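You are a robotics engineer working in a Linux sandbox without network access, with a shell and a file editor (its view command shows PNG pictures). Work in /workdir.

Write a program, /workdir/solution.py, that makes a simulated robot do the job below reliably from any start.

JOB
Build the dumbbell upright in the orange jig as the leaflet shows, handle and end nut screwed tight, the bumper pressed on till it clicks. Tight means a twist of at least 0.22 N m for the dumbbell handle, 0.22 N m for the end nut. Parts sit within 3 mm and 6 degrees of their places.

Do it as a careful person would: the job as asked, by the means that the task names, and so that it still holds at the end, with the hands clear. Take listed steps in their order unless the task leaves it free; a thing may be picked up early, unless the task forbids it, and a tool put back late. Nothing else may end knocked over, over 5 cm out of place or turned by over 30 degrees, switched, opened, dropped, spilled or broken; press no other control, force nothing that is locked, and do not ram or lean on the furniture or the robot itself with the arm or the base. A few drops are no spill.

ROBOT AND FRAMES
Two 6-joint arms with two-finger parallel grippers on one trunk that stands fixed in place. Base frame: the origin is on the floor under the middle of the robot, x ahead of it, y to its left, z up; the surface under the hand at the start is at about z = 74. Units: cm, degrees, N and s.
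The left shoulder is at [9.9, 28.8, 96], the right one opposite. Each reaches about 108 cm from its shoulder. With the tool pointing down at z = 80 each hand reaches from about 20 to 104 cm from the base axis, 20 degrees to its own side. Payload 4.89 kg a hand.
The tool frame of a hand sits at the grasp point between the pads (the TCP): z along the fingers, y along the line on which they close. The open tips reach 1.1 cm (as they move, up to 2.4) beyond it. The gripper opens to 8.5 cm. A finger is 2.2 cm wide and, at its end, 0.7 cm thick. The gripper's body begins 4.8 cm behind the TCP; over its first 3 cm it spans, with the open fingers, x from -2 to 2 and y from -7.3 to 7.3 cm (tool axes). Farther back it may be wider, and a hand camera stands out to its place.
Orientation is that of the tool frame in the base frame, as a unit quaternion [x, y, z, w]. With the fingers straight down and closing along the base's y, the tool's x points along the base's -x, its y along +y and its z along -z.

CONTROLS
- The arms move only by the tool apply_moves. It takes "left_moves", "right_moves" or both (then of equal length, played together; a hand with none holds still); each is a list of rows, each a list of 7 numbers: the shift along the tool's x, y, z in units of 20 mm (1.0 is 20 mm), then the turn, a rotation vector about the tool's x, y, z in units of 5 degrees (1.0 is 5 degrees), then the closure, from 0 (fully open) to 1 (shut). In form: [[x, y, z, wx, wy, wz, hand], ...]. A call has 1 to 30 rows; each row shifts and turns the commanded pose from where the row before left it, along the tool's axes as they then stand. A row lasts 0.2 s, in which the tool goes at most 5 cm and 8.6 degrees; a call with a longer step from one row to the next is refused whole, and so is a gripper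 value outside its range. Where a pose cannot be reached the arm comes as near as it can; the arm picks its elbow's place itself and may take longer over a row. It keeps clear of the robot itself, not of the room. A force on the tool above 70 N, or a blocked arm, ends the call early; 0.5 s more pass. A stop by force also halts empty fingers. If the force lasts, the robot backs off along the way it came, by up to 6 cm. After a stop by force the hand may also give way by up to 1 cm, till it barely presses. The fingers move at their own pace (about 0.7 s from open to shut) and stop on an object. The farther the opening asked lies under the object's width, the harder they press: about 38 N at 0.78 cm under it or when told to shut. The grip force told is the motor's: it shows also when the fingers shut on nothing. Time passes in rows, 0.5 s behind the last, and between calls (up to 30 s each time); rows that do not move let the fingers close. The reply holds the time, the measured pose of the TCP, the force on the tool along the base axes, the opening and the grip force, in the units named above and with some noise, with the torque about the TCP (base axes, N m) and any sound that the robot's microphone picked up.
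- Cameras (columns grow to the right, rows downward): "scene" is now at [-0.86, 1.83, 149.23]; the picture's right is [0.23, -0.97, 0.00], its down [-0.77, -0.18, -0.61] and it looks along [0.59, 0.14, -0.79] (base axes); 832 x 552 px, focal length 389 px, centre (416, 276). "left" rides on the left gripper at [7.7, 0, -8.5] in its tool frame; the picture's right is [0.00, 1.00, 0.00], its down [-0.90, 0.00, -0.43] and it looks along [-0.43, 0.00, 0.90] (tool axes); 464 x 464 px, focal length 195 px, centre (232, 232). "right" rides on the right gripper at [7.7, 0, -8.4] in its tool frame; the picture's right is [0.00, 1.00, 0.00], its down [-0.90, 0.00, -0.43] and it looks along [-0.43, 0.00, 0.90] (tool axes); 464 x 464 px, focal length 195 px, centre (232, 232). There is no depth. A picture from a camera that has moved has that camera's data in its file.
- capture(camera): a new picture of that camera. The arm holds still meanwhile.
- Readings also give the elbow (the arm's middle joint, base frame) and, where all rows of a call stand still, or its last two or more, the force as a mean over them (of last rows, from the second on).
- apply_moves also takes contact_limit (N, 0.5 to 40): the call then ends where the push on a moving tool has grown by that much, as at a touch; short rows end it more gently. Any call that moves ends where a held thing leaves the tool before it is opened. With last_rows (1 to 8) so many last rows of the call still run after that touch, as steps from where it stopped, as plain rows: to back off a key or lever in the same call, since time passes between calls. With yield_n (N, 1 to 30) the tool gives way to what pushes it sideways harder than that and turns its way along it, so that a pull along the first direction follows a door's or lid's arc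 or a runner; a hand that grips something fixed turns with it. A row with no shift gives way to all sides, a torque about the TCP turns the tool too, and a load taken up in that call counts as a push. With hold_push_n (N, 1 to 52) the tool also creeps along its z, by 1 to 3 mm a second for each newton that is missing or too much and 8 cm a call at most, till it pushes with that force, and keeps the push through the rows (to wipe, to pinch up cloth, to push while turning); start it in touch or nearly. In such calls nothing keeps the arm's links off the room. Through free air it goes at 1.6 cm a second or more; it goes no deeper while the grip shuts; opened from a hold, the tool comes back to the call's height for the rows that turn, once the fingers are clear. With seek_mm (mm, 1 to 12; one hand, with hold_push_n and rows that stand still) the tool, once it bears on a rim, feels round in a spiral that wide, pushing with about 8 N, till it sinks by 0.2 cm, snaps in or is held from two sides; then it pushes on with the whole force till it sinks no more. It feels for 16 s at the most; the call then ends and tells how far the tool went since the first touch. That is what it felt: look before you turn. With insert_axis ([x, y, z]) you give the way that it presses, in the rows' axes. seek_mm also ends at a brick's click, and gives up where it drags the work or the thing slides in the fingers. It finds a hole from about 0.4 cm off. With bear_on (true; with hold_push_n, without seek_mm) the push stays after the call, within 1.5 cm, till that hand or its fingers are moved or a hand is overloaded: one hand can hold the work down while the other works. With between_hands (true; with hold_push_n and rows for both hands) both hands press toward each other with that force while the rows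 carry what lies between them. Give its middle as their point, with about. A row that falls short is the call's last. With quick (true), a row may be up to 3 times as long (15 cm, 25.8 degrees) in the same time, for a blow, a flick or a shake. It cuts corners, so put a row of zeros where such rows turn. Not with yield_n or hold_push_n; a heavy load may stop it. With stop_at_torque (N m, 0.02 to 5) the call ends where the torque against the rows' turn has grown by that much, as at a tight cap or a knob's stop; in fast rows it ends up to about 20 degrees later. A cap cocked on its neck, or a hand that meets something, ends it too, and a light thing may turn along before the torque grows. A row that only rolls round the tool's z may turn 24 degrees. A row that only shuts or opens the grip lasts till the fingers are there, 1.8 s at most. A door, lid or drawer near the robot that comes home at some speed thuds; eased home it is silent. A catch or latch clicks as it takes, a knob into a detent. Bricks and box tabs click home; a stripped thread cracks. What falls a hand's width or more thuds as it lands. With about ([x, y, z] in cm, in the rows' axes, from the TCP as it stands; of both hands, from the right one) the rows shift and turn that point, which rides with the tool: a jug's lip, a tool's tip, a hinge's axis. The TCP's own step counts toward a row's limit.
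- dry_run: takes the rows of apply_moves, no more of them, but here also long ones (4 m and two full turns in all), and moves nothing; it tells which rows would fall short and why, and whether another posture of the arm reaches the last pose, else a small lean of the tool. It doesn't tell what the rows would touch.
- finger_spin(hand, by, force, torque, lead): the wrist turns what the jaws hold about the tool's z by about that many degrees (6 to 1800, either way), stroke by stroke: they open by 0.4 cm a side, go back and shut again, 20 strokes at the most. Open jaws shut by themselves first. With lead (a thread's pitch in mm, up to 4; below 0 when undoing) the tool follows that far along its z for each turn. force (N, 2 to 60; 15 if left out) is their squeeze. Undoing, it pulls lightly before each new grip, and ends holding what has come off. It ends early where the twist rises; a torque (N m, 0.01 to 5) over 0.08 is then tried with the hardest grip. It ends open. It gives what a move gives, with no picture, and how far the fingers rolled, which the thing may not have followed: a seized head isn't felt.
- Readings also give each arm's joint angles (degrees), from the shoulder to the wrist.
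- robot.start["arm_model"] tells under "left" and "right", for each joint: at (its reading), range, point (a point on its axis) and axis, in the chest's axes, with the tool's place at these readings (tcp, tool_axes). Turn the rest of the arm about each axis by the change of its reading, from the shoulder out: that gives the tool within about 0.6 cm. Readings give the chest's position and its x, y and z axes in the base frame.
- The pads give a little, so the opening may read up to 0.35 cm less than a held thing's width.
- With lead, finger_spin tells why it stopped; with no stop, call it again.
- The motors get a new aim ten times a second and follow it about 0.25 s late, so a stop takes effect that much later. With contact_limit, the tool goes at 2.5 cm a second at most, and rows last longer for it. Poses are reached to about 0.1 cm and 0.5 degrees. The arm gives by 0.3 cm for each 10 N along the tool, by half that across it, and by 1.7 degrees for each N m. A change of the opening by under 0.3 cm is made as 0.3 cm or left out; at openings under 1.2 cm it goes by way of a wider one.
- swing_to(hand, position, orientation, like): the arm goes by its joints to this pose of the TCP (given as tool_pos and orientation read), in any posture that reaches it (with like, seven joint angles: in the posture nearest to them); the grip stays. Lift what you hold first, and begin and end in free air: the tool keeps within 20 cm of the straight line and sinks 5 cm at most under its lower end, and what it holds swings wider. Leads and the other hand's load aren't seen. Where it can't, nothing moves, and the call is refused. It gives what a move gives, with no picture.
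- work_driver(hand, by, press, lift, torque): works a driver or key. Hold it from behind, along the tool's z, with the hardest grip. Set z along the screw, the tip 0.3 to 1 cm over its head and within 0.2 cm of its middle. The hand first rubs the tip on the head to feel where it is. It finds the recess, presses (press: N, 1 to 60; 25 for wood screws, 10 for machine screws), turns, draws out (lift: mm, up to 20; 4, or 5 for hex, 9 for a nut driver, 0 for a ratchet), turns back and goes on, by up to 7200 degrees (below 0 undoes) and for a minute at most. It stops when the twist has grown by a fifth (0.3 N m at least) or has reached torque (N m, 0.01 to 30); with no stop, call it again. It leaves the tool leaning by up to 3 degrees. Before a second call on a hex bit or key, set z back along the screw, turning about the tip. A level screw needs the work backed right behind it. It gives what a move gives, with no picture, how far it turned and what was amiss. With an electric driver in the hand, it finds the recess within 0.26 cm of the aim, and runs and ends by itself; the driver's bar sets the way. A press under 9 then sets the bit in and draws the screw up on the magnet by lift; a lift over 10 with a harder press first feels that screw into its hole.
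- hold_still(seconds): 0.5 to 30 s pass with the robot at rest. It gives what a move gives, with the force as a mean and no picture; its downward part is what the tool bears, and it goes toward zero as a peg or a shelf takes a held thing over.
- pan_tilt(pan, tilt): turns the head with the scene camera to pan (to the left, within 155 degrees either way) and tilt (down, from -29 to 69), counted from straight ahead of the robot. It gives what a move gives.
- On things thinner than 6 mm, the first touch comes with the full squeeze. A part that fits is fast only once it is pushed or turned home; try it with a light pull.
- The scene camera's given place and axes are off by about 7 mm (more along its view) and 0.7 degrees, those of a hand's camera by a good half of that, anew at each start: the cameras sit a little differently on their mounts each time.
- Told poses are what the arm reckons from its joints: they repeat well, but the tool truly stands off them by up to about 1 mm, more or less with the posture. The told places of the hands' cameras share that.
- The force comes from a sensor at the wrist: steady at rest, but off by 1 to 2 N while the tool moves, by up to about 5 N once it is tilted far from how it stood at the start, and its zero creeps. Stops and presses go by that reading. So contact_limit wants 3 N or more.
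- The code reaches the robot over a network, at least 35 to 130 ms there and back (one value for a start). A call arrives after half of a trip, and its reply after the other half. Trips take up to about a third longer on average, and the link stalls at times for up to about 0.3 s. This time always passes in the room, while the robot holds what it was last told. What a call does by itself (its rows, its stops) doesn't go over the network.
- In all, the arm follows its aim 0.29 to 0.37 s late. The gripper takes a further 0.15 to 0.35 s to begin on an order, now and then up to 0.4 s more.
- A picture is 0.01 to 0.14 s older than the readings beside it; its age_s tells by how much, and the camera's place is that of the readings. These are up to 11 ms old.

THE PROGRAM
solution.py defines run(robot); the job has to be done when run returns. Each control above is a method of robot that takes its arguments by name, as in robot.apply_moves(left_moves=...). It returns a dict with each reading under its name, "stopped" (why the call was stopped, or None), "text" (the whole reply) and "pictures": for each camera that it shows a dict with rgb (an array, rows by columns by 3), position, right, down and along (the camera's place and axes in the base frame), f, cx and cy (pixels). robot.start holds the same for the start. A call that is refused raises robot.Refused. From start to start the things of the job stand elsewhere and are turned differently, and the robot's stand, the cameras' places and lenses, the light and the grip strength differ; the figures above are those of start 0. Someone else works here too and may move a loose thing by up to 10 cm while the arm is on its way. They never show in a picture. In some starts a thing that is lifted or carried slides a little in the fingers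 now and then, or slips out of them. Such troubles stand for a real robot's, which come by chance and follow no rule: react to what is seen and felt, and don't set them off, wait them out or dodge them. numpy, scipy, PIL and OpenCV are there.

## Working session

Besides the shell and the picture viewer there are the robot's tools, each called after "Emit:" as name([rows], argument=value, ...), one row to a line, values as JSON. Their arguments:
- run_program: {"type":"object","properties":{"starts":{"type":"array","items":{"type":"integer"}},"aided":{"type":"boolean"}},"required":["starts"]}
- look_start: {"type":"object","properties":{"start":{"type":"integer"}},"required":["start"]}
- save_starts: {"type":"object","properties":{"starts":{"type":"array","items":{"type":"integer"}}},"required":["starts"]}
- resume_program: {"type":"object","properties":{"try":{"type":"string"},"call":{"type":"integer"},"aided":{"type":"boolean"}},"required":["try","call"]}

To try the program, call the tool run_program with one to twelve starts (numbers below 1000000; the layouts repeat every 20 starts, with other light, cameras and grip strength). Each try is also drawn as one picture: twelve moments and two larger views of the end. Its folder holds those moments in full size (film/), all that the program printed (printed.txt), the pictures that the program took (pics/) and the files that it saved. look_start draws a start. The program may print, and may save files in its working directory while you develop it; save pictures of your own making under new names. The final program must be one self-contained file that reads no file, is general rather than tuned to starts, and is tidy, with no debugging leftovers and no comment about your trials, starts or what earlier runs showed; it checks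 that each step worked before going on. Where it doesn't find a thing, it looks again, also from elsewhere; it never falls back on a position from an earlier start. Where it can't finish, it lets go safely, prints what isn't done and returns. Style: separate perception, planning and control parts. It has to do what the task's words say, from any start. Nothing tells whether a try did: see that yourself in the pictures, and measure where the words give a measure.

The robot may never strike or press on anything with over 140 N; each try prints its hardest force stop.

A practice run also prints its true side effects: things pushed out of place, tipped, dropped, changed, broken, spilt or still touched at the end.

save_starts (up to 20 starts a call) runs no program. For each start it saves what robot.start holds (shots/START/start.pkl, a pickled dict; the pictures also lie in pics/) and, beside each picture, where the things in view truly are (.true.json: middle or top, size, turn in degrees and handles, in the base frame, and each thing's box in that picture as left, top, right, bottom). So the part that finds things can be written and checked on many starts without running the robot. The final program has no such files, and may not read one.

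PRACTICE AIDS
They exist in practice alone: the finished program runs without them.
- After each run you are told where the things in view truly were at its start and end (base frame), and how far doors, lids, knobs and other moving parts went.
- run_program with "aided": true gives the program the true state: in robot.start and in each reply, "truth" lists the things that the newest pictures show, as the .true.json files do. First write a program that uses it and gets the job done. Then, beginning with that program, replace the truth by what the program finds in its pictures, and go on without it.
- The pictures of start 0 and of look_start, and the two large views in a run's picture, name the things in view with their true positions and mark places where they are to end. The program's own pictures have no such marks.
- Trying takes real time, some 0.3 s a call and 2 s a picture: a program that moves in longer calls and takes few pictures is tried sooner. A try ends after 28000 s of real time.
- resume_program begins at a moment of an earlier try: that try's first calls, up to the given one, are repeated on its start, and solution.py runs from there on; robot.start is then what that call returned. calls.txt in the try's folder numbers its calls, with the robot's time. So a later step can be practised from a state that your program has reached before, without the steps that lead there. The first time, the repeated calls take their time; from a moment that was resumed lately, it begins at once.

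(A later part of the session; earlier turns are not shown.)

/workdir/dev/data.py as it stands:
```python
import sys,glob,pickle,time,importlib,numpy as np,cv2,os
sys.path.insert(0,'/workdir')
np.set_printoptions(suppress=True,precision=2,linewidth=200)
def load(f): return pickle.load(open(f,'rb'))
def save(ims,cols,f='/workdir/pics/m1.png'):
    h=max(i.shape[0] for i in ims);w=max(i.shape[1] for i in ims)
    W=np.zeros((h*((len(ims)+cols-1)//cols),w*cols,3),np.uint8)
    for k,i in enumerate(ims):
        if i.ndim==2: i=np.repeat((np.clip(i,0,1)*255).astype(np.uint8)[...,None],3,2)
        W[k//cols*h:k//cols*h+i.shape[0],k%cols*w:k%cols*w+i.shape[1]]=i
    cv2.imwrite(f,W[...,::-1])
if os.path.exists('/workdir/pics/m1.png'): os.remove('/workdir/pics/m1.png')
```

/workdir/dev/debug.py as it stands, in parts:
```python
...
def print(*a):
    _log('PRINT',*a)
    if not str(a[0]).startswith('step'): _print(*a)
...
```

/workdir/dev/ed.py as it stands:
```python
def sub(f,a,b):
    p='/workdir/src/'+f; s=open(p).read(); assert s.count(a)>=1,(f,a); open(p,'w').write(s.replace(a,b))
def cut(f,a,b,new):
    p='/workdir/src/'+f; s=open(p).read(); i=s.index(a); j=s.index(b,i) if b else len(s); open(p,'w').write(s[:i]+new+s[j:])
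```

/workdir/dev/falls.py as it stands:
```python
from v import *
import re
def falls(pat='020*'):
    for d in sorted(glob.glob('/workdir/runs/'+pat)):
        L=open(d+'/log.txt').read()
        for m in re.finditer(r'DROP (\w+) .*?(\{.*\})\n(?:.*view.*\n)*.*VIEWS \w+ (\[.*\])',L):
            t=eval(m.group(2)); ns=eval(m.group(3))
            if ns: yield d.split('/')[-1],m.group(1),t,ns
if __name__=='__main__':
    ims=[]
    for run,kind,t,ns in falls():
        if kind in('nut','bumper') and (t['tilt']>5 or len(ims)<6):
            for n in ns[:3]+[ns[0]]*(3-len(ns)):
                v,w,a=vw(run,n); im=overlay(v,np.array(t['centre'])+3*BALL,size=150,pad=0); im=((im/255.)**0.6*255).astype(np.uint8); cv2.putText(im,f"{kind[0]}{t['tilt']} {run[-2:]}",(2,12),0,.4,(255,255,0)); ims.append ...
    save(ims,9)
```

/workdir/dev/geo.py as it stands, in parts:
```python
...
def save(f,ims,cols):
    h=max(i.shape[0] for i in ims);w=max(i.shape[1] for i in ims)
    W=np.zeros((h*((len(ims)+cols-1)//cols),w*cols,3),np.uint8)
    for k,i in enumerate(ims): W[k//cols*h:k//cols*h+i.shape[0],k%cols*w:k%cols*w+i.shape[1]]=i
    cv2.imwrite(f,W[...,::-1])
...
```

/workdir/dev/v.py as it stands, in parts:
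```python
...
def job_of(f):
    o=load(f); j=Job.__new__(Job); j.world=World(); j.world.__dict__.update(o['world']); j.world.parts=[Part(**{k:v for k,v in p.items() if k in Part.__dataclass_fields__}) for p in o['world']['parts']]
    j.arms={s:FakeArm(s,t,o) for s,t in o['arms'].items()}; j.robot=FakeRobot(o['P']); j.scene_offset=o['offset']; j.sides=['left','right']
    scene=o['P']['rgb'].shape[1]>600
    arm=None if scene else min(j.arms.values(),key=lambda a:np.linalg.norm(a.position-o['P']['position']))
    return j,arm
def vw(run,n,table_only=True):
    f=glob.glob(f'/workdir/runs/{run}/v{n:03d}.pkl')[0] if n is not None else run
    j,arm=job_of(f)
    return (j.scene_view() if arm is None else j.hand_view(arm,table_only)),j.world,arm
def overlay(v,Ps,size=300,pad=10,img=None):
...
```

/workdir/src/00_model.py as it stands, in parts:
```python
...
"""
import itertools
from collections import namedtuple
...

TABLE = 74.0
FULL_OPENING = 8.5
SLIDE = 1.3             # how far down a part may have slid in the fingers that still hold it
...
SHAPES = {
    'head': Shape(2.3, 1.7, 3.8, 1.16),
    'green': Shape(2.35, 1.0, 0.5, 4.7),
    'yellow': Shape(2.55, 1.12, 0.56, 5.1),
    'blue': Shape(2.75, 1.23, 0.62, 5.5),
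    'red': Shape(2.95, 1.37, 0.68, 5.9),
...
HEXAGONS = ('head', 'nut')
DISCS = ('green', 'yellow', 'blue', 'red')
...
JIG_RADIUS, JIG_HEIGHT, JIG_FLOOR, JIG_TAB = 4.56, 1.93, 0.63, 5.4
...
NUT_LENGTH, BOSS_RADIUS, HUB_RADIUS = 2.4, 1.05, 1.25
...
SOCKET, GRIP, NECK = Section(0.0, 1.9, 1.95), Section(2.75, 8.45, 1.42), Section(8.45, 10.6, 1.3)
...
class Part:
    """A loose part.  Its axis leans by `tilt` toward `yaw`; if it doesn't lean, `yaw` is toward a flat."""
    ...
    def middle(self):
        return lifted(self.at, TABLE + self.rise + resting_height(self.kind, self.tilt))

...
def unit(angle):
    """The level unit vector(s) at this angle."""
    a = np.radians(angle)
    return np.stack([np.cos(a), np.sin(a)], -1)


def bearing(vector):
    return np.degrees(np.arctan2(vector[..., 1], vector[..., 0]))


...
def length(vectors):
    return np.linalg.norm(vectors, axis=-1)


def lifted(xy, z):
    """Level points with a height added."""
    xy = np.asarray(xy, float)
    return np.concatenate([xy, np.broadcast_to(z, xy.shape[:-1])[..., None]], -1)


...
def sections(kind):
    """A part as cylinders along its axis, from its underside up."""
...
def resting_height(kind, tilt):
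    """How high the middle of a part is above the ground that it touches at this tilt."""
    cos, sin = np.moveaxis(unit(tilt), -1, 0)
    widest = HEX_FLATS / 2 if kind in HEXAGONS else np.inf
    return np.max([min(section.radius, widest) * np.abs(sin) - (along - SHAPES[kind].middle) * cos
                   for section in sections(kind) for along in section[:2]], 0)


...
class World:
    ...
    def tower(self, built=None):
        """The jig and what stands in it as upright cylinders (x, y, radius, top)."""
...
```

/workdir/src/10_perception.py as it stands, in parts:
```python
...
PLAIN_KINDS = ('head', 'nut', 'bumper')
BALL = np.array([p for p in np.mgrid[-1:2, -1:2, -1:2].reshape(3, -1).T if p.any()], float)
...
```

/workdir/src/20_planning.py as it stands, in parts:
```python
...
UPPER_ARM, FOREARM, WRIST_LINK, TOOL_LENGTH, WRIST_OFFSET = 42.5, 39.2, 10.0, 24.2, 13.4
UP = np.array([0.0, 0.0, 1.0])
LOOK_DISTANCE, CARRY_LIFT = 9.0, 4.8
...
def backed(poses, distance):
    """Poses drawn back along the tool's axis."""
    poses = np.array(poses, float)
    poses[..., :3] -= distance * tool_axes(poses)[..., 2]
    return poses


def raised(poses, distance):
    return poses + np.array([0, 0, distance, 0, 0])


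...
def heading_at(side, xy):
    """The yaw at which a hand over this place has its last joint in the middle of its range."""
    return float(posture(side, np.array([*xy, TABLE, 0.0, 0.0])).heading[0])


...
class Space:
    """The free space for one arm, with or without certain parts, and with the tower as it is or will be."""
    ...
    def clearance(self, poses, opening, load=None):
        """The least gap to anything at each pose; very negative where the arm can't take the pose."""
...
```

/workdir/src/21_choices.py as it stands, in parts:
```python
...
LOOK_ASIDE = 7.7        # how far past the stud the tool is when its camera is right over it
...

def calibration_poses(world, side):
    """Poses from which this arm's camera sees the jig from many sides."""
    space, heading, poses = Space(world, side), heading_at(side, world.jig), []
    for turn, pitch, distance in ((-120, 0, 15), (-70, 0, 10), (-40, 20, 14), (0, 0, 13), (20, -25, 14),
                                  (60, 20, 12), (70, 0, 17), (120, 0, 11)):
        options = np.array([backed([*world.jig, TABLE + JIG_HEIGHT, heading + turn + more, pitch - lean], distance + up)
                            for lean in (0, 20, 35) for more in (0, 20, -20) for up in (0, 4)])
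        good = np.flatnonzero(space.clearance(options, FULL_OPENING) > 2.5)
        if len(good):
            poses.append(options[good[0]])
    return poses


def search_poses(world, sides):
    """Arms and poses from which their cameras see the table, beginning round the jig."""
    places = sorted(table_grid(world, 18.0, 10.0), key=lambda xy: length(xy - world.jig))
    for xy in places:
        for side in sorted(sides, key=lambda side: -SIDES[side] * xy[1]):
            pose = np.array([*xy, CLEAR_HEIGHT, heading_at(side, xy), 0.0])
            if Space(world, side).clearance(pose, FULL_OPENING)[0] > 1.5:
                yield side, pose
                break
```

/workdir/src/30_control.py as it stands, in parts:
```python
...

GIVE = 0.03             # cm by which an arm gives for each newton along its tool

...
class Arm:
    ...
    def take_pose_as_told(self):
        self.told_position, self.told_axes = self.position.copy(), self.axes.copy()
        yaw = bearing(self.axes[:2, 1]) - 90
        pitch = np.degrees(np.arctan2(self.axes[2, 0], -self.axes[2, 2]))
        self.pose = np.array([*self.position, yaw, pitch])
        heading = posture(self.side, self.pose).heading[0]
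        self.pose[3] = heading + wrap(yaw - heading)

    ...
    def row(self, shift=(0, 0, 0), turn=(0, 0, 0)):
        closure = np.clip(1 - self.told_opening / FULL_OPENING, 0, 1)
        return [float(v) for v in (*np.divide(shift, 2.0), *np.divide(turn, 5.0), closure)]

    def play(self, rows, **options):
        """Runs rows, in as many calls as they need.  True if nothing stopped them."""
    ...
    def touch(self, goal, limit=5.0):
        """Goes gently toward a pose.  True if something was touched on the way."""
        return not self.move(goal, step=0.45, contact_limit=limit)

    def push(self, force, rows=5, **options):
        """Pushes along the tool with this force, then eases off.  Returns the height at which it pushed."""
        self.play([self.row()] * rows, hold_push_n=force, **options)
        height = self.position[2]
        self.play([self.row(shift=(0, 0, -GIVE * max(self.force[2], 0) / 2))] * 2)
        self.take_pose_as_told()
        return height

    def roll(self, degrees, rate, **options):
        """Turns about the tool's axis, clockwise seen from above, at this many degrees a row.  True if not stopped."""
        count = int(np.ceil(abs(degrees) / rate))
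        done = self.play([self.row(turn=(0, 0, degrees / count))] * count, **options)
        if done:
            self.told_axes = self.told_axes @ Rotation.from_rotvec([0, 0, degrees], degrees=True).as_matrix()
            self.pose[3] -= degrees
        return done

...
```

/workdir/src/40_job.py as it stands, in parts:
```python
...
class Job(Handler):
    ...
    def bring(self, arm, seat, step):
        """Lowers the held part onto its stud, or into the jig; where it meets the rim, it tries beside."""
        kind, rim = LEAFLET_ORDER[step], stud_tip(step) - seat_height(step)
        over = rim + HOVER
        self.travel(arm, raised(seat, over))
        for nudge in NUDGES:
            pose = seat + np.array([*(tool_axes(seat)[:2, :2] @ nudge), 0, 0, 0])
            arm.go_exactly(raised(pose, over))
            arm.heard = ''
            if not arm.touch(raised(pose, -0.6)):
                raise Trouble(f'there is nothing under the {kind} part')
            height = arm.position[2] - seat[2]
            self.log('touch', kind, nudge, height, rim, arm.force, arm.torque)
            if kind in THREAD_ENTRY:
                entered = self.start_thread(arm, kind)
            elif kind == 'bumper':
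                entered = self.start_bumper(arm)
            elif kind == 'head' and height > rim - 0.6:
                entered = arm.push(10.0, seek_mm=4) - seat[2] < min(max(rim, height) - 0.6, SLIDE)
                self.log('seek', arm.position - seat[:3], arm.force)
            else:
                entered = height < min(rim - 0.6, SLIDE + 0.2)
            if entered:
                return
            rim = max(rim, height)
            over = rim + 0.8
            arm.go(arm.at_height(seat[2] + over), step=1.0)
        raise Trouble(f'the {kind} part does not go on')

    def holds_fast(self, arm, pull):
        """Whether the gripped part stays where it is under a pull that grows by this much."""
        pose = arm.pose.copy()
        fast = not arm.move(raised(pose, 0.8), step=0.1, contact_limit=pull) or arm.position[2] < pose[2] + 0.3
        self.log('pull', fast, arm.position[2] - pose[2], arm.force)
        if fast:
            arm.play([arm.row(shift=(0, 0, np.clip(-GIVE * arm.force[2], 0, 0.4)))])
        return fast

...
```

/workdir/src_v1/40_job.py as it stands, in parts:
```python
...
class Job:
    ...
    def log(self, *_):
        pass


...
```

```bash
cd /workdir && cat > /tmp/e4.py <<'EOF'
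from ed import *
cut('21_choices.py',"def calibration_poses","def search_poses",'''def calibration_poses(world, side):
    """Poses from which this arm's camera sees the jig from many sides, as it will see parts and the stack."""
    space, heading, poses = Space(world, side), heading_at(side, world.jig), []
    for turn, pitch, distance, aside in ((-120, 0, 15, 0), (-100, 0, 5, 1), (-70, 0, 9, 0), (-40, 20, 14, 0),
                                         (0, 0, 5, 1), (20, -25, 14, 0), (60, 20, 12, 0), (100, 0, 5, 1), (120, 0, 10, 0)):
        options = np.array([backed([*(world.jig + aside * LOOK_ASIDE * unit(heading + turn + more)), TABLE + JIG_HEIGHT,
                                    heading + turn + more, pitch - lean], distance + up)
                            for lean in (0, 20, 35) for up in (0, 4) for more in (0, 20, -20)])
        good = np.flatnonzero(space.clearance(options, FULL_OPENING) > 2.5)
        if len(good):
            poses.append(options[good[0]])
    return poses


''')
cut('30_control.py',"    def push(self","    def roll(self",'''    def push(self, force, rows=8, **options):
        """Pushes along the tool with this force, then eases off.  Returns the height at which it pushed."""
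        self.play([self.row()] * rows, hold_push_n=force, **options)
        height = self.position[2]
        for _ in range(5):
            if self.force[2] > 3.0:
                self.play([self.row(shift=(0, 0, -GIVE * self.force[2]))])
        self.take_pose_as_told()
        return height

''')
sub('30_control.py',"GIVE = 0.03             # cm by which an arm gives for each newton along its tool","GIVE = 0.05             # cm by which an arm gives for each newton along its tool")
sub('40_job.py',"np.clip(-GIVE * arm.force[2], 0, 0.4)","np.clip(-GIVE * arm.force[2], 0, 0.3)")
sub('40_job.py','''                entered = height < min(rim - 0.6, SLIDE + 0.2)
''','''                for limit in (8.0, 12.0):
                    if 0.3 < arm.position[2] - seat[2] < rim - 0.3:
                        arm.touch(raised(pose, -0.6), limit)
                        self.log('again', arm.position[2] - seat[2], arm.force)
                entered = arm.position[2] - seat[2] < min(rim - 0.6, SLIDE + 0.2)
''')
sub('40_job.py',"arm.push(10.0, seek_mm=4)","arm.push(10.0, rows=5, seek_mm=4)")
EOF
dev/py /tmp/e4.py; cat dev/exp_drop.py; dev/py -c "
from falls import *
for run,kind,t,ns in falls(): print(run[-2:],kind,t['tilt'],np.round(t['centre'],2)[2],len(ns),end=' | ')
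print(t)"
```

```text
_KIND={'studded head':'head','end nut':'nut','end bumper':'bumper','dumbbell handle':'handle'}
def _sync(j):
    for a in j.arms.values(): j.park(a)
    j.robot.hold_still(seconds=1.5)
    v=j.scene_view(); T=_S['truth']; T=T['things'] if isinstance(T,dict) else T
    T=[t for t in T if t['name']!='leaflet']
    j.world.parts=[]
    for t in T:
        k=_KIND.get(t['name'],t['name'].split()[0]); p=Part(k,np.array(t['centre'][:2]),t['yaw'])
        if k=='handle' and t['centre'][2]<79: 
            h=find_handle(v,table_grid(j.world,.5,3)); p.lying=True; p.yaw=h.yaw if h else p.yaw; p.at=p.at-2.3*unit(p.yaw)
        j.world.parts.append(p)
    return T
def _build(j):
    rng=np.random.default_rng(int(abs(j.robot.start['left_tool_pos'][0])*100))
    j.find_work_place(); j.calibrate(); w=j.world; T=_sync(j)
    for kind in ['nut','bumper','green','nut','bumper','red','nut','bumper','yellow','nut','bumper','blue','green','head','head']:
        c=[(p,t) for p,t in zip(w.parts,T) if p.kind==kind]
        if not c: _log('LOST',kind); continue
        p,t=c[rng.integers(len(c))]; q=Part('green' if kind in('nut','bumper') and t['tilt']>5 else kind,p.at,p.yaw)
        try:
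            g=[g for g in (best_grasp(w,s,q,without=p) for s in j.sides) if g and station(w,g.side,7) is not None]
            if not g: _log('NOGRASP',kind); continue
            g=min(g,key=lambda g:g.cost); a=j.arms[g.side]
            j.travel(a,backed(g.pose,9),g.opening); a.touch(g.pose); a.set_opening(0); w.parts.remove(p); a.go(raised(a.pose,6))
            st=station(w,g.side,7); st[3]+=rng.uniform(-30,30); st=beside(st); st[2]=rng.uniform(90,103) if kind!='head' else rng.uniform(84,92)
            j.travel(a,st)
            rows=a.rows_to(st+np.r_[rng.normal(0,1.2,2),0,0,0],1.0,7); a.told_opening=6.5; a.play([r[:6]+a.row()[6:] for r in rows]); before=[t['centre'] for t in T]
            T=_sync(j)
            c=[(p,t) for p,t in zip(w.parts,T) if p.kind==kind]
            if not c: _log('GONE',kind); continue
            p,t=max(c,key=lambda c:min(length(np.array(c[1]['centre'])-b) for b in before))
            _log('DROP',kind,'from',st[2]-76,'went',length(p.at-st[:2]),'jig',length(p.at-w.jig),t)
            if kind in DISCS and t['tilt']<2 and t['foot_top_z'][0]<74.1: continue
            side=min(j.sides,key=lambda s:length(p.at-ARM_BASE[:2]*[1,SIDES[s]])); a=j.arms[side]; h=heading_at(side,p.at); ns=[]
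            for turn in (-110,0,110):
                pose=np.array([*(p.at+rng.normal(0,.7,2)),86.,h+turn,0.])
                if Space(w,side).clearance(pose,8.5)[0]>1: j.travel(a,pose,8.5); j.hand_view(a); ns.append(_S['n'])
            _log('VIEWS',kind,ns)
        except Trouble as e:
            _log('PRINT',e); 
            for a in j.arms.values(): a.set_opening(8.5); a.go(a.at_height(max(a.pose[2],100)))
            T=_sync(j)
    w.built=12
Job.build=_build
24 nut 0 75.2 3 | 24 bumper 0 74.6 3 | 24 nut 180 75.2 3 | 24 bumper 90 75.6 3 | 25 nut 90 76.0 3 | 25 bumper 90 75.6 3 | 25 nut 90 76.0 1 | 25 bumper 0 74.6 3 | 25 red 0 75.7 3 | 25 bumper 0 74.6 3 | 25 yellow 180 74.5 3 | 25 bumper 90 75.6 3 | 25 blue 28 75.8 3 | 25 head 0 80.2 3 | 25 head 115 76.1 3 | 27 nut 90 76.0 3 | 27 green 62 76.2 3 | 27 nut 90 76.0 3 | 27 red 160 75.6 3 | 27 nut 90 76.0 3 | 27 yellow 18 75.3 3 | 27 nut 12 75.6 3 | 27 blue 18 75.4 3 | 27 head 0 79.2 3 | 30 nut 0 75.2 3 | 30 bumper 180 74.6 3 | 30 nut 180 75.2 3 | 30 red 7 75.0 3 | 31 nut 0 75.2 3 | 31 bumper 180 74.6 3 | 31 nut 0 75.2 3 | 31 nut 0 76.6 3 | 31 head 81 76.5 3 | 31 head 95 75.8 3 | 32 nut 180 75.2 3 | 32 bumper 180 74.6 3 | {'name': 'end bumper', 'centre': [62.2, 10.4, 74.6], 'size': [3.3, 3.3, 1.2], 'yaw': 169.0, 'tilt': 180, 'foot_top_z': [74.0, 75.2]}
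```

```bash
cd /workdir && cat > dev/mont2.py <<'EOF'
from falls import *
ims=[]
F=list(falls())
for i in [4,15,17,19,21,2,31,3,25,12,16,18,14,32]:
    run,kind,t,ns=F[i]
    for n in ns[:3]:
        v,w,a=vw(run,n,False); im=overlay(v,np.array(t['centre'])+(4 if kind!='head' else 5)*BALL,size=170,pad=0); im=((im/255.)**0.7*255).astype(np.uint8); cv2.putText(im,f"{i} {kind[0]}{t['tilt']}",(2,12),0,.4,(255,255,0)); ims.append(im)
save(ims,9)
EOF
sed -i "s/j.world.parts=\[Part(\*\*{k:v for k,v in p.items() if k in Part.__dataclass_fields__}) for p in o\['world'\]\['parts'\]\]/j.world.parts=[Part(**({'tilt':90.*p.get('lying',0)}|{k:v for k,v in p.items() if k in Part.__dataclass_fields__})) for p in o['world']['parts']]/" dev/v.py; dev/py dev/mont2.py
```

```text
(no output)
```

View /workdir/pics/m1.png

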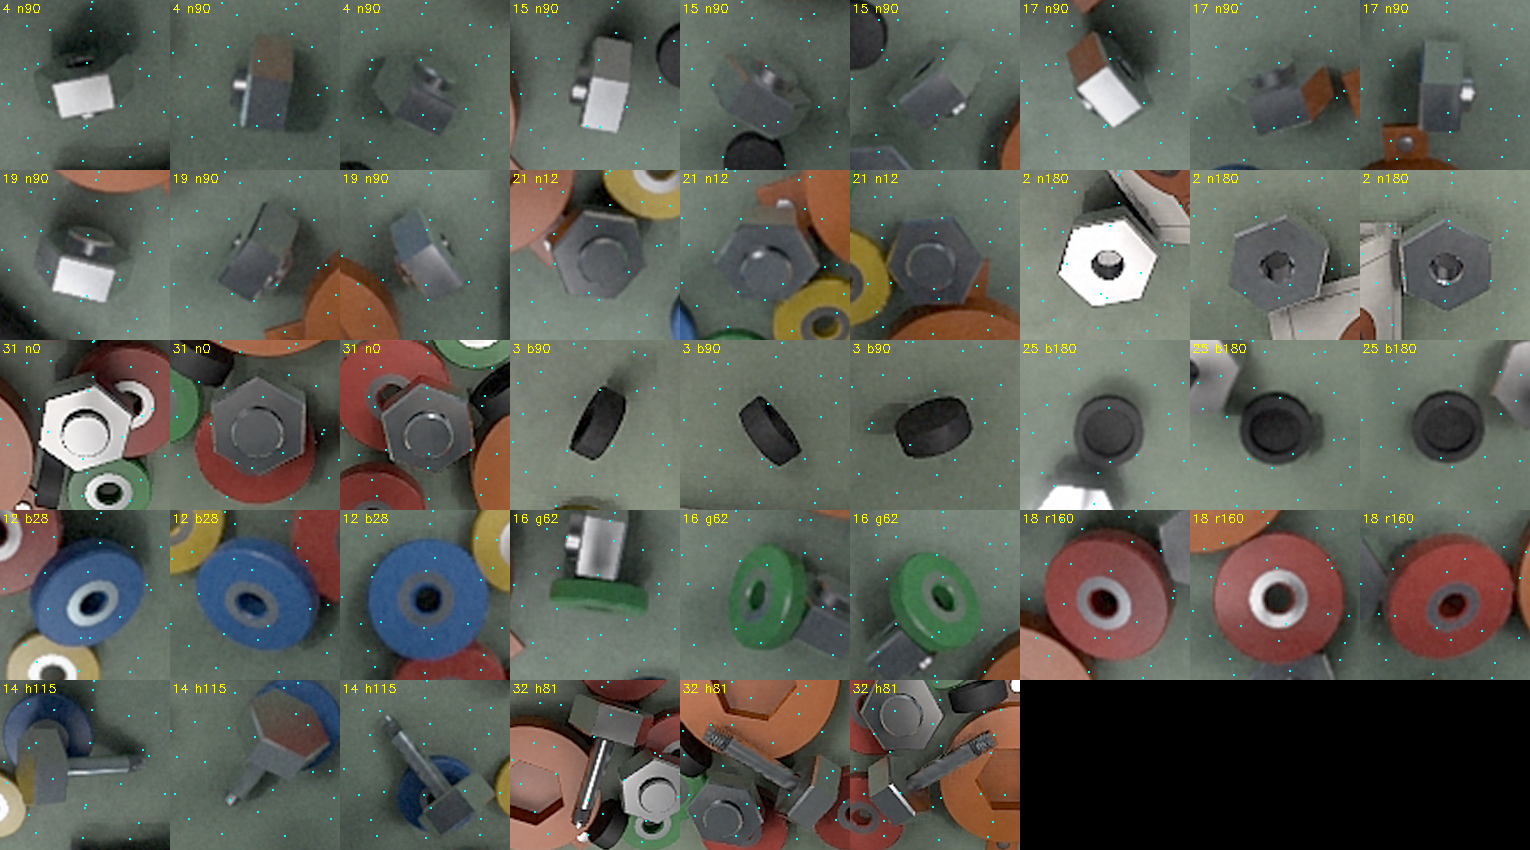

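```bash
cd /workdir && cat > src/12_examining.py <<'EOF'
# ---- telling how a part lies, from several close views ----

# Points on a part's edges, with their tangents (as long as the piece of edge) and the normals of the two faces that
# meet there, and points on its faces, with their normals (as long as the piece of face is large).
Surface = namedtuple('Surface', 'edge tangent first second smooth face normal mirror')
HOLES = {'nut': (0.65, None), 'bumper': (1.12, None), **{kind: (HUB_RADIUS, HUB_RADIUS) for kind in DISCS}}
RESTING_TILTS = {'head': (0, 90, 103.5), 'handle': (0, 90), 'nut': (0, 90, 180), 'bumper': (0, 90, 180)}


def prism_surface(section, hexagonal, hollow, edges, faces, mirror):
    """Adds the edges and faces of one section; `hollow` is the radius left out of its two ends."""
    start, end, radius = section
    count = 6 if hexagonal else 20 if radius > 1.5 else 12
    normals = lifted(unit(np.arange(count) * 360 / count), 0.0)
    corners = lifted(radius * unit((np.arange(count) + 0.5) * 360 / count), 0.0)
    levels = np.linspace(start, end, 2 * int(1.5 + (end - start) / 1.2) + 1)[1::2]
    rise, shares = (end - start) / len(levels), (0.17, 0.5, 0.83) if hexagonal else (0.5,)
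    for normal, following, a, b in zip(normals, np.roll(normals, -1, 0), np.roll(corners, 1, 0), corners):
        edges += [(b + z * UP, rise * UP, normal, following, not hexagonal) for z in levels]
        for share in shares:
            point, piece = a + share * (b - a), (b - a) / len(shares)
            faces += [(point + z * UP, normal * length(piece) * rise, mirror) for z in levels]
            for z, out, inner in ((start, -UP, hollow[0]), (end, UP, hollow[1])):
                if inner < radius:
                    edges.append((point + z * UP, piece, normal, out, False))
                    area = length(piece) * (radius ** 2 - inner ** 2) / (2 * radius)
                    faces.append((point * (0.6 + 0.4 * inner / radius) + z * UP, out * area, mirror))


@functools.cache
def part_surface(kind):
    edges, faces, parts = [], [], sections(kind)
    holes = HOLES.get(kind, (None, None))
    for i, section in enumerate(parts):
        hollow = (parts[i - 1].radius if i else holes[0] or 0, parts[i + 1].radius if i + 1 < len(parts) else holes[1] or 0)
        mirror = kind not in DISCS + ('bumper',) and section != GRIP
        prism_surface(section, kind in HEXAGONS and not i, hollow, edges, faces, mirror)
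    for radius, z, out in zip(holes, (0.0, SHAPES[kind].height), (-UP, UP)):
        for angle in np.arange(0, 360, 30) if radius else ():
            edges.append((lifted(radius * unit(angle), z), lifted(radius * unit(angle + 90) / 2, 0.0), out, out, False))
    columns = [np.array(column, np.float32) for column in (*zip(*edges), *zip(*faces))]
    for points in (columns[0], columns[5]):
        points[:, 2] -= SHAPES[kind].middle
    return Surface(*columns)


def evidence_image(view, kind, blur):
    """Per pixel: how clearly and in which (doubled) direction an edge runs, and how well the material fits."""
    log = np.log(cv2.GaussianBlur(view.rgb, (0, 0), 0.7) + 25)
    gy, gx = np.gradient(log, axis=(0, 1))
    xx, yy, xy = (cv2.GaussianBlur((a * b).sum(2), (0, 0), 0.6) for a, b in ((gx, gx), (gy, gy), (gx, gy)))
    energy = xx + yy + 6 * np.median(xx + yy) + 3e-4
    layers = np.dstack([(yy - xx) / energy, -2 * xy / energy, 2 * view.maps[kind if kind in DISCS else 'plain'] - 1])
    return cv2.GaussianBlur(layers * view.seen[..., None], (0, 0), blur) * np.float32([1 + blur / 3, 1 + blur / 3, 1])


def pose_scores(views, images, kind, middles, turns):
    """How well the views show a part at each pose: (edge found less missed, in cm; face found less missed, in cm2)."""
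    surface, top = part_surface(kind), SHAPES[kind].height - SHAPES[kind].middle
    points, count, scores = np.vstack([surface.edge, surface.face]), len(surface.edge), 0
    for view, image in zip(views, images):
        eye = np.einsum('nji,nj->ni', turns, view.position - middles).astype(np.float32)
        to_camera = (view.axes @ turns).astype(np.float32)
        local = to_camera @ points.T - to_camera @ eye[..., None]
        x, y = local[:, 0] / local[:, 2], local[:, 1] / local[:, 2]
        found = cv2.remap(image, np.float32(x * view.focal + view.centre[0]), np.float32(y * view.focal + view.centre[1]),
                          cv2.INTER_LINEAR)
        shown = np.ones_like(x)
        if kind in HEXAGONS:
            beyond = points[:, 2] > top + 0.01
            share = np.clip((points[beyond, 2] - top) / np.maximum(points[beyond, 2] - eye[:, 2:], 1e-3), 0, 1)[..., None]
            shown[:, beyond] = length(points[beyond, :2] * (1 - share) + eye[:, None, :2] * share) > 2.1
        first, second = (eye @ normal.T > (surface.edge * normal).sum(1) for normal in (surface.first, surface.second))
        tangent = to_camera @ surface.tangent.T
        dx, dy = tangent[:, 0] - x[:, :count] * tangent[:, 2], tangent[:, 1] - y[:, :count] * tangent[:, 2]
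        piece = np.sqrt(dx * dx + dy * dy) + 1e-4
        edge = (found[:, :count, 0] * (dx * dx - dy * dy) + found[:, :count, 1] * 2 * dx * dy) / piece - 0.25 * piece
        edge *= shown[:, :count] * np.where(surface.smooth, first != second, first | second)
        toward = eye / length(eye)[:, None]
        area, size = toward @ surface.normal.T, length(surface.normal)
        mirrored_up = 2 * area * (turns[:, 2] @ surface.normal.T) / size ** 2 - (turns[:, 2] * toward).sum(1)[:, None]
        face = found[:, count:, 2] * np.maximum(area, 0) * shown[:, count:] * ((mirrored_up > 0.3) | (surface.mirror == 0))
        scores = scores + np.column_stack([edge.sum(1), face.sum(1)])
    return scores / len(views)


def guess_poses(kind, xy, reach, tops, count, random):
    """Poses round a place, half of them at rest on the table: middles, turns and which of them rest."""
    resting = np.arange(count) % 2 == 0
    tilt = random.choice(RESTING_TILTS.get(kind, (0, 0, 90)), count).astype(float)
    tilt = np.where(resting, tilt, np.abs(tilt + random.normal(0, 1, count) * random.choice([3, 25], count)))
    rise = np.where(resting, 0, random.choice(np.r_[0, 0, 0.5, tops], count))
    angles = np.column_stack([random.uniform(0, 360, count), tilt, np.where(resting, 0, random.uniform(0, 60, count))])
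    places = xy + reach * np.sqrt(random.random((count, 1))) * unit(random.uniform(0, 360, count))
    return (lifted(places, TABLE + rise + resting_height(kind, tilt)),
            Rotation.from_euler('ZYZ', angles, degrees=True).as_matrix(), resting)


def tilt_of(turns):
    return np.degrees(np.arccos(np.clip(turns[..., 2, 2], -1, 1)))


def find_pose(views, kind, xy, reach, things):
    """The part of this kind that the views show best near a place, outside the cylinders of other things."""
    random, things = np.random.default_rng(0), np.array(things)
    images = {blur: [evidence_image(view, kind, blur) for view in views] for blur in (3.0, 1.8, 0.8)}

    def rate(blur, middles, turns, resting):
        scores = np.vstack([pose_scores(views, images[blur], kind, middles[i:i + 1000], turns[i:i + 1000])
                            for i in range(0, len(middles), 1000)])
        inside = (length(middles[:, None, :2] - things[:, :2]) < things[:, 2] - 0.3) & (middles[:, 2:] < things[:, 3])
        return scores @ [1.0, 0.6] * (1 + 0.06 * resting) - 50 * inside.any(1)
    tops = things[length(things[:, :2] - xy) < things[:, 2] + reach, 3] - TABLE
    poses = guess_poses(kind, xy, reach, tops, 16000, random)
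    scores = rate(3.0, *poses)
    for blur, keep, spread in ((3.0, 200, 0.5), (3.0, 160, 0.35), (1.8, 120, 0.25), (1.8, 80, 0.2), (1.8, 60, 0.15),
                               (0.8, 40, 0.12), (0.8, 30, 0.08), (0.8, 20, 0.06), (0.8, 12, 0.04), (0.8, 8, 0.03)):
        classes = 2 * np.digitize(tilt_of(poses[1]), (55, 125)) + poses[2]
        order = np.argsort(-scores)
        kept = np.unique(np.concatenate([order[:keep // 2]] + [order[classes[order] == c][:keep // 8] for c in range(6)]))
        middles, turns, resting = (np.repeat(item[kept], 30, 0) for item in poses)
        steps = random.normal(0, spread, (len(middles), 6)) * np.where(resting[:, None], [1, 1, 0, 0, 0, 1], 0.7)
        steps[::30] = 0
        turns = Rotation.from_rotvec(steps[:, 3:] / max(2.0, SHAPES[kind].middle)).as_matrix() @ turns
        middles = middles + steps[:, :3]
        middles[:, 2] = np.maximum(middles[:, 2], TABLE + resting_height(kind, tilt_of(turns)))
        scores = rate(blur, middles, turns, resting)
        best = scores.reshape(-1, 30).argmax(1) + 30 * np.arange(len(kept))
        poses, scores = (middles[best], turns[best], resting[best]), scores[best]
    return part_at(kind, poses[0][scores.argmax()], poses[1][scores.argmax()], scores.max())


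def part_at(kind, middle, turn, score):
    """A part with this middle and these axes; what is nearly level or on the table is taken to be so."""
    if kind in DISCS and turn[2, 2] < 0:
        turn = turn * [1, -1, -1]
    tilt = float(tilt_of(turn))
    rise = middle[2] - TABLE - resting_height(kind, tilt)
    tilt = next((rest for rest in (0.0, 90.0, 180.0) if abs(tilt - rest) < (3 if rest == 90 else 4.5)), tilt)
    return Part(kind, middle[:2], bearing(turn[:, 2 if 0 < tilt < 180 else 0]), tilt, rise if rise > 0.25 else 0.0, score)


EOF
sed -i 's/^import itertools/import functools\nimport itertools/' src/00_model.py
sed -i 's/^UP = np.array(\[0.0, 0.0, 1.0\])$//' src/20_planning.py && sed -i 's/^TABLE = 74.0$/TABLE = 74.0\nUP = np.array([0.0, 0.0, 1.0])/' src/00_model.py && sed -i '/^UPPER_ARM/{n;d}' src/20_planning.py
cat > dev/t_ex.py <<'EOF'
from falls import *
import time,multiprocessing as mp
cv2.setNumThreads(1)
F=list(falls(sys.argv[1] if len(sys.argv)>1 else '020*'))
def one(i):
    run,kind,t,ns=F[i]; V=[vw(run,n,False) for n in ns]; views=[v[0] for v in V]; w=V[0][1]; c=np.array(t['centre'])
    rng=np.random.default_rng(i); xy=c[:2]+rng.normal(0,1.0,2); t0=time.time()
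    p=find_pose(views,kind,xy,3.5,w.tower()); dt=time.time()-t0
    mid=p.point({'nut':1.2}.get(kind,SHAPES[kind].middle)); tt=t['tilt'] if kind not in DISCS else min(t['tilt'],180-t['tilt'])
    e=length(mid-c); bad='BAD' if e>0.35 or abs(p.tilt-tt)>8 else ''
    other=[]
    if '-k' in sys.argv:
        other=[f"{k[0]}{find_pose(views,k,xy,3.5,w.tower()).score:.1f}" for k in PLAIN_KINDS if k!=kind]
    return f"{i} {kind} {tt}/{p.tilt:.0f} rise {p.rise:.1f} e {e:.2f} s {p.score:.1f} {dt:.0f}s {bad} {' '.join(other)}"
with mp.Pool(os.cpu_count()) as P: R=P.map(one,range(len(F)))
for a,b in zip(R[::2],R[1::2]+['']): print(f'{a:62s}| {b}')
EOF
nproc; OMP_NUM_THREADS=1 OPENBLAS_NUM_THREADS=1 dev/py dev/t_ex.py
```

```text
2
0 nut 0/0 rise 0.0 e 0.05 s 25.7 1s                           | 1 bumper 0/0 rise 0.0 e 0.07 s 20.0 1s  
2 nut 180/180 rise 0.0 e 0.05 s 20.4 1s                       | 3 bumper 90/90 rise 0.0 e 0.11 s 13.5 1s  
4 nut 90/90 rise 0.0 e 0.04 s 9.8 1s                          | 5 bumper 90/90 rise 0.0 e 0.11 s 11.4 1s  
6 nut 90/66 rise 0.5 e 4.65 s 11.9 0s BAD                     | 7 bumper 0/0 rise 0.0 e 0.04 s 17.1 1s  
8 red 0/0 rise 0.9 e 0.10 s 36.3 1s                           | 9 bumper 0/0 rise 0.0 e 0.09 s 18.1 1s  
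10 yellow 0/0 rise 0.0 e 0.06 s 36.1 1s                       | 11 bumper 90/90 rise 0.0 e 0.07 s 8.9 1s  
12 blue 28/29 rise 0.0 e 0.13 s 29.7 1s                       | 13 head 0/0 rise 2.3 e 0.11 s 22.4 2s  
14 head 115/114 rise 0.0 e 0.12 s 16.7 2s                     | 15 nut 90/90 rise 0.0 e 0.06 s 10.4 1s  
16 green 62/62 rise 0.0 e 0.12 s 17.6 1s                      | 17 nut 90/90 rise 0.0 e 0.11 s 12.5 1s  
18 red 20/16 rise 0.0 e 0.15 s 34.6 1s                        | 19 nut 90/90 rise 0.0 e 0.10 s 11.5 1s  
20 yellow 18/14 rise 0.0 e 0.16 s 31.8 1s                     | 21 nut 12/13 rise 0.0 e 0.09 s 18.8 1s  
22 blue 18/9 rise 0.3 e 0.14 s 31.4 1s BAD                    | 23 head 0/0 rise 1.4 e 0.02 s 19.6 2s  
24 nut 0/0 rise 0.0 e 0.07 s 21.8 1s                          | 25 bumper 180/180 rise 0.0 e 0.05 s 18.2 1s  
26 nut 180/180 rise 0.0 e 0.04 s 20.6 1s                      | 27 red 7/5 rise 0.0 e 0.08 s 36.8 1s  
28 nut 0/0 rise 0.0 e 0.03 s 23.8 1s                          | 29 bumper 180/180 rise 0.0 e 0.03 s 17.5 1s  
30 nut 0/0 rise 0.0 e 0.02 s 22.1 1s                          | 31 nut 0/0 rise 1.2 e 0.20 s 25.4 1s  
32 head 81/81 rise 0.0 e 0.11 s 19.5 2s                       | 33 head 95/94 rise 0.0 e 0.17 s 18.6 2s  
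34 nut 180/180 rise 0.0 e 0.06 s 19.3 1s                      | 35 bumper 180/180 rise 0.0 e 0.03 s 19.0 1s  
```

```bash
cd /workdir && export OMP_NUM_THREADS=1 OPENBLAS_NUM_THREADS=1; dev/py dev/t_ex.py '020*' -k | sed 's/rise [0-9.]* e [0-9.]* //g; s/ [0-9]s / /g; s/  */ /g'
```

```text
0 nut 0/0 s 25.7 h17.4 b11.6 | 1 bumper 0/0 s 20.0 h7.1 n10.6
2 nut 180/180 s 20.4 h16.1 b8.6 | 3 bumper 90/90 s 13.5 h3.8 n4.4
4 nut 90/90 s 9.8 h0.6 b4.7 | 5 bumper 90/90 s 11.4 h5.0 n2.2
6 nut 90/66 s 11.9 BAD h12.6 b10.5 | 7 bumper 0/0 s 17.1 h0.5 n3.5
8 red 0/0 s 36.3 h0.5 n4.6 b4.6 | 9 bumper 0/0 s 18.1 h-0.2 n3.7
10 yellow 0/0 s 36.1 h-0.2 n5.1 b6.3 | 11 bumper 90/90 s 8.9 h2.2 n4.1
12 blue 28/29 s 29.7 h1.6 n5.3 b4.9 | 13 head 0/0 s 22.4 n18.3 b6.1
14 head 115/114 s 16.7 n6.5 b3.6 | 15 nut 90/90 s 10.4 h5.3 b4.4
16 green 62/62 s 17.6 h1.9 n7.5 b4.6 | 17 nut 90/90 s 12.5 h5.4 b4.9
18 red 20/16 s 34.6 h1.0 n4.3 b5.7 | 19 nut 90/90 s 11.5 h4.1 b5.3
20 yellow 18/14 s 31.8 h1.2 n5.3 b5.1 | 21 nut 12/13 s 18.8 h13.1 b9.1
22 blue 18/9 s 31.4 BAD h7.1 n4.7 b4.2 | 23 head 0/0 s 19.6 n15.4 b6.2
24 nut 0/0 s 21.8 h14.9 b9.6 | 25 bumper 180/180 s 18.2 h11.8 n6.1
26 nut 180/180 s 20.6 h15.6 b8.4 | 27 red 7/5 s 36.8 h3.7 n7.0 b6.0
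28 nut 0/0 s 23.8 h16.7 b9.5 | 29 bumper 180/180 s 17.5 h5.0 n6.0
30 nut 0/0 s 22.1 h14.1 b10.1 | 31 nut 0/0 s 25.4 h17.9 b11.4
32 head 81/81 s 19.5 n25.2 b11.3 | 33 head 95/94 s 18.6 n24.4 b11.5
34 nut 180/180 s 19.3 h15.0 b7.2 | 35 bumper 180/180 s 19.0 h0.5 n5.9
```

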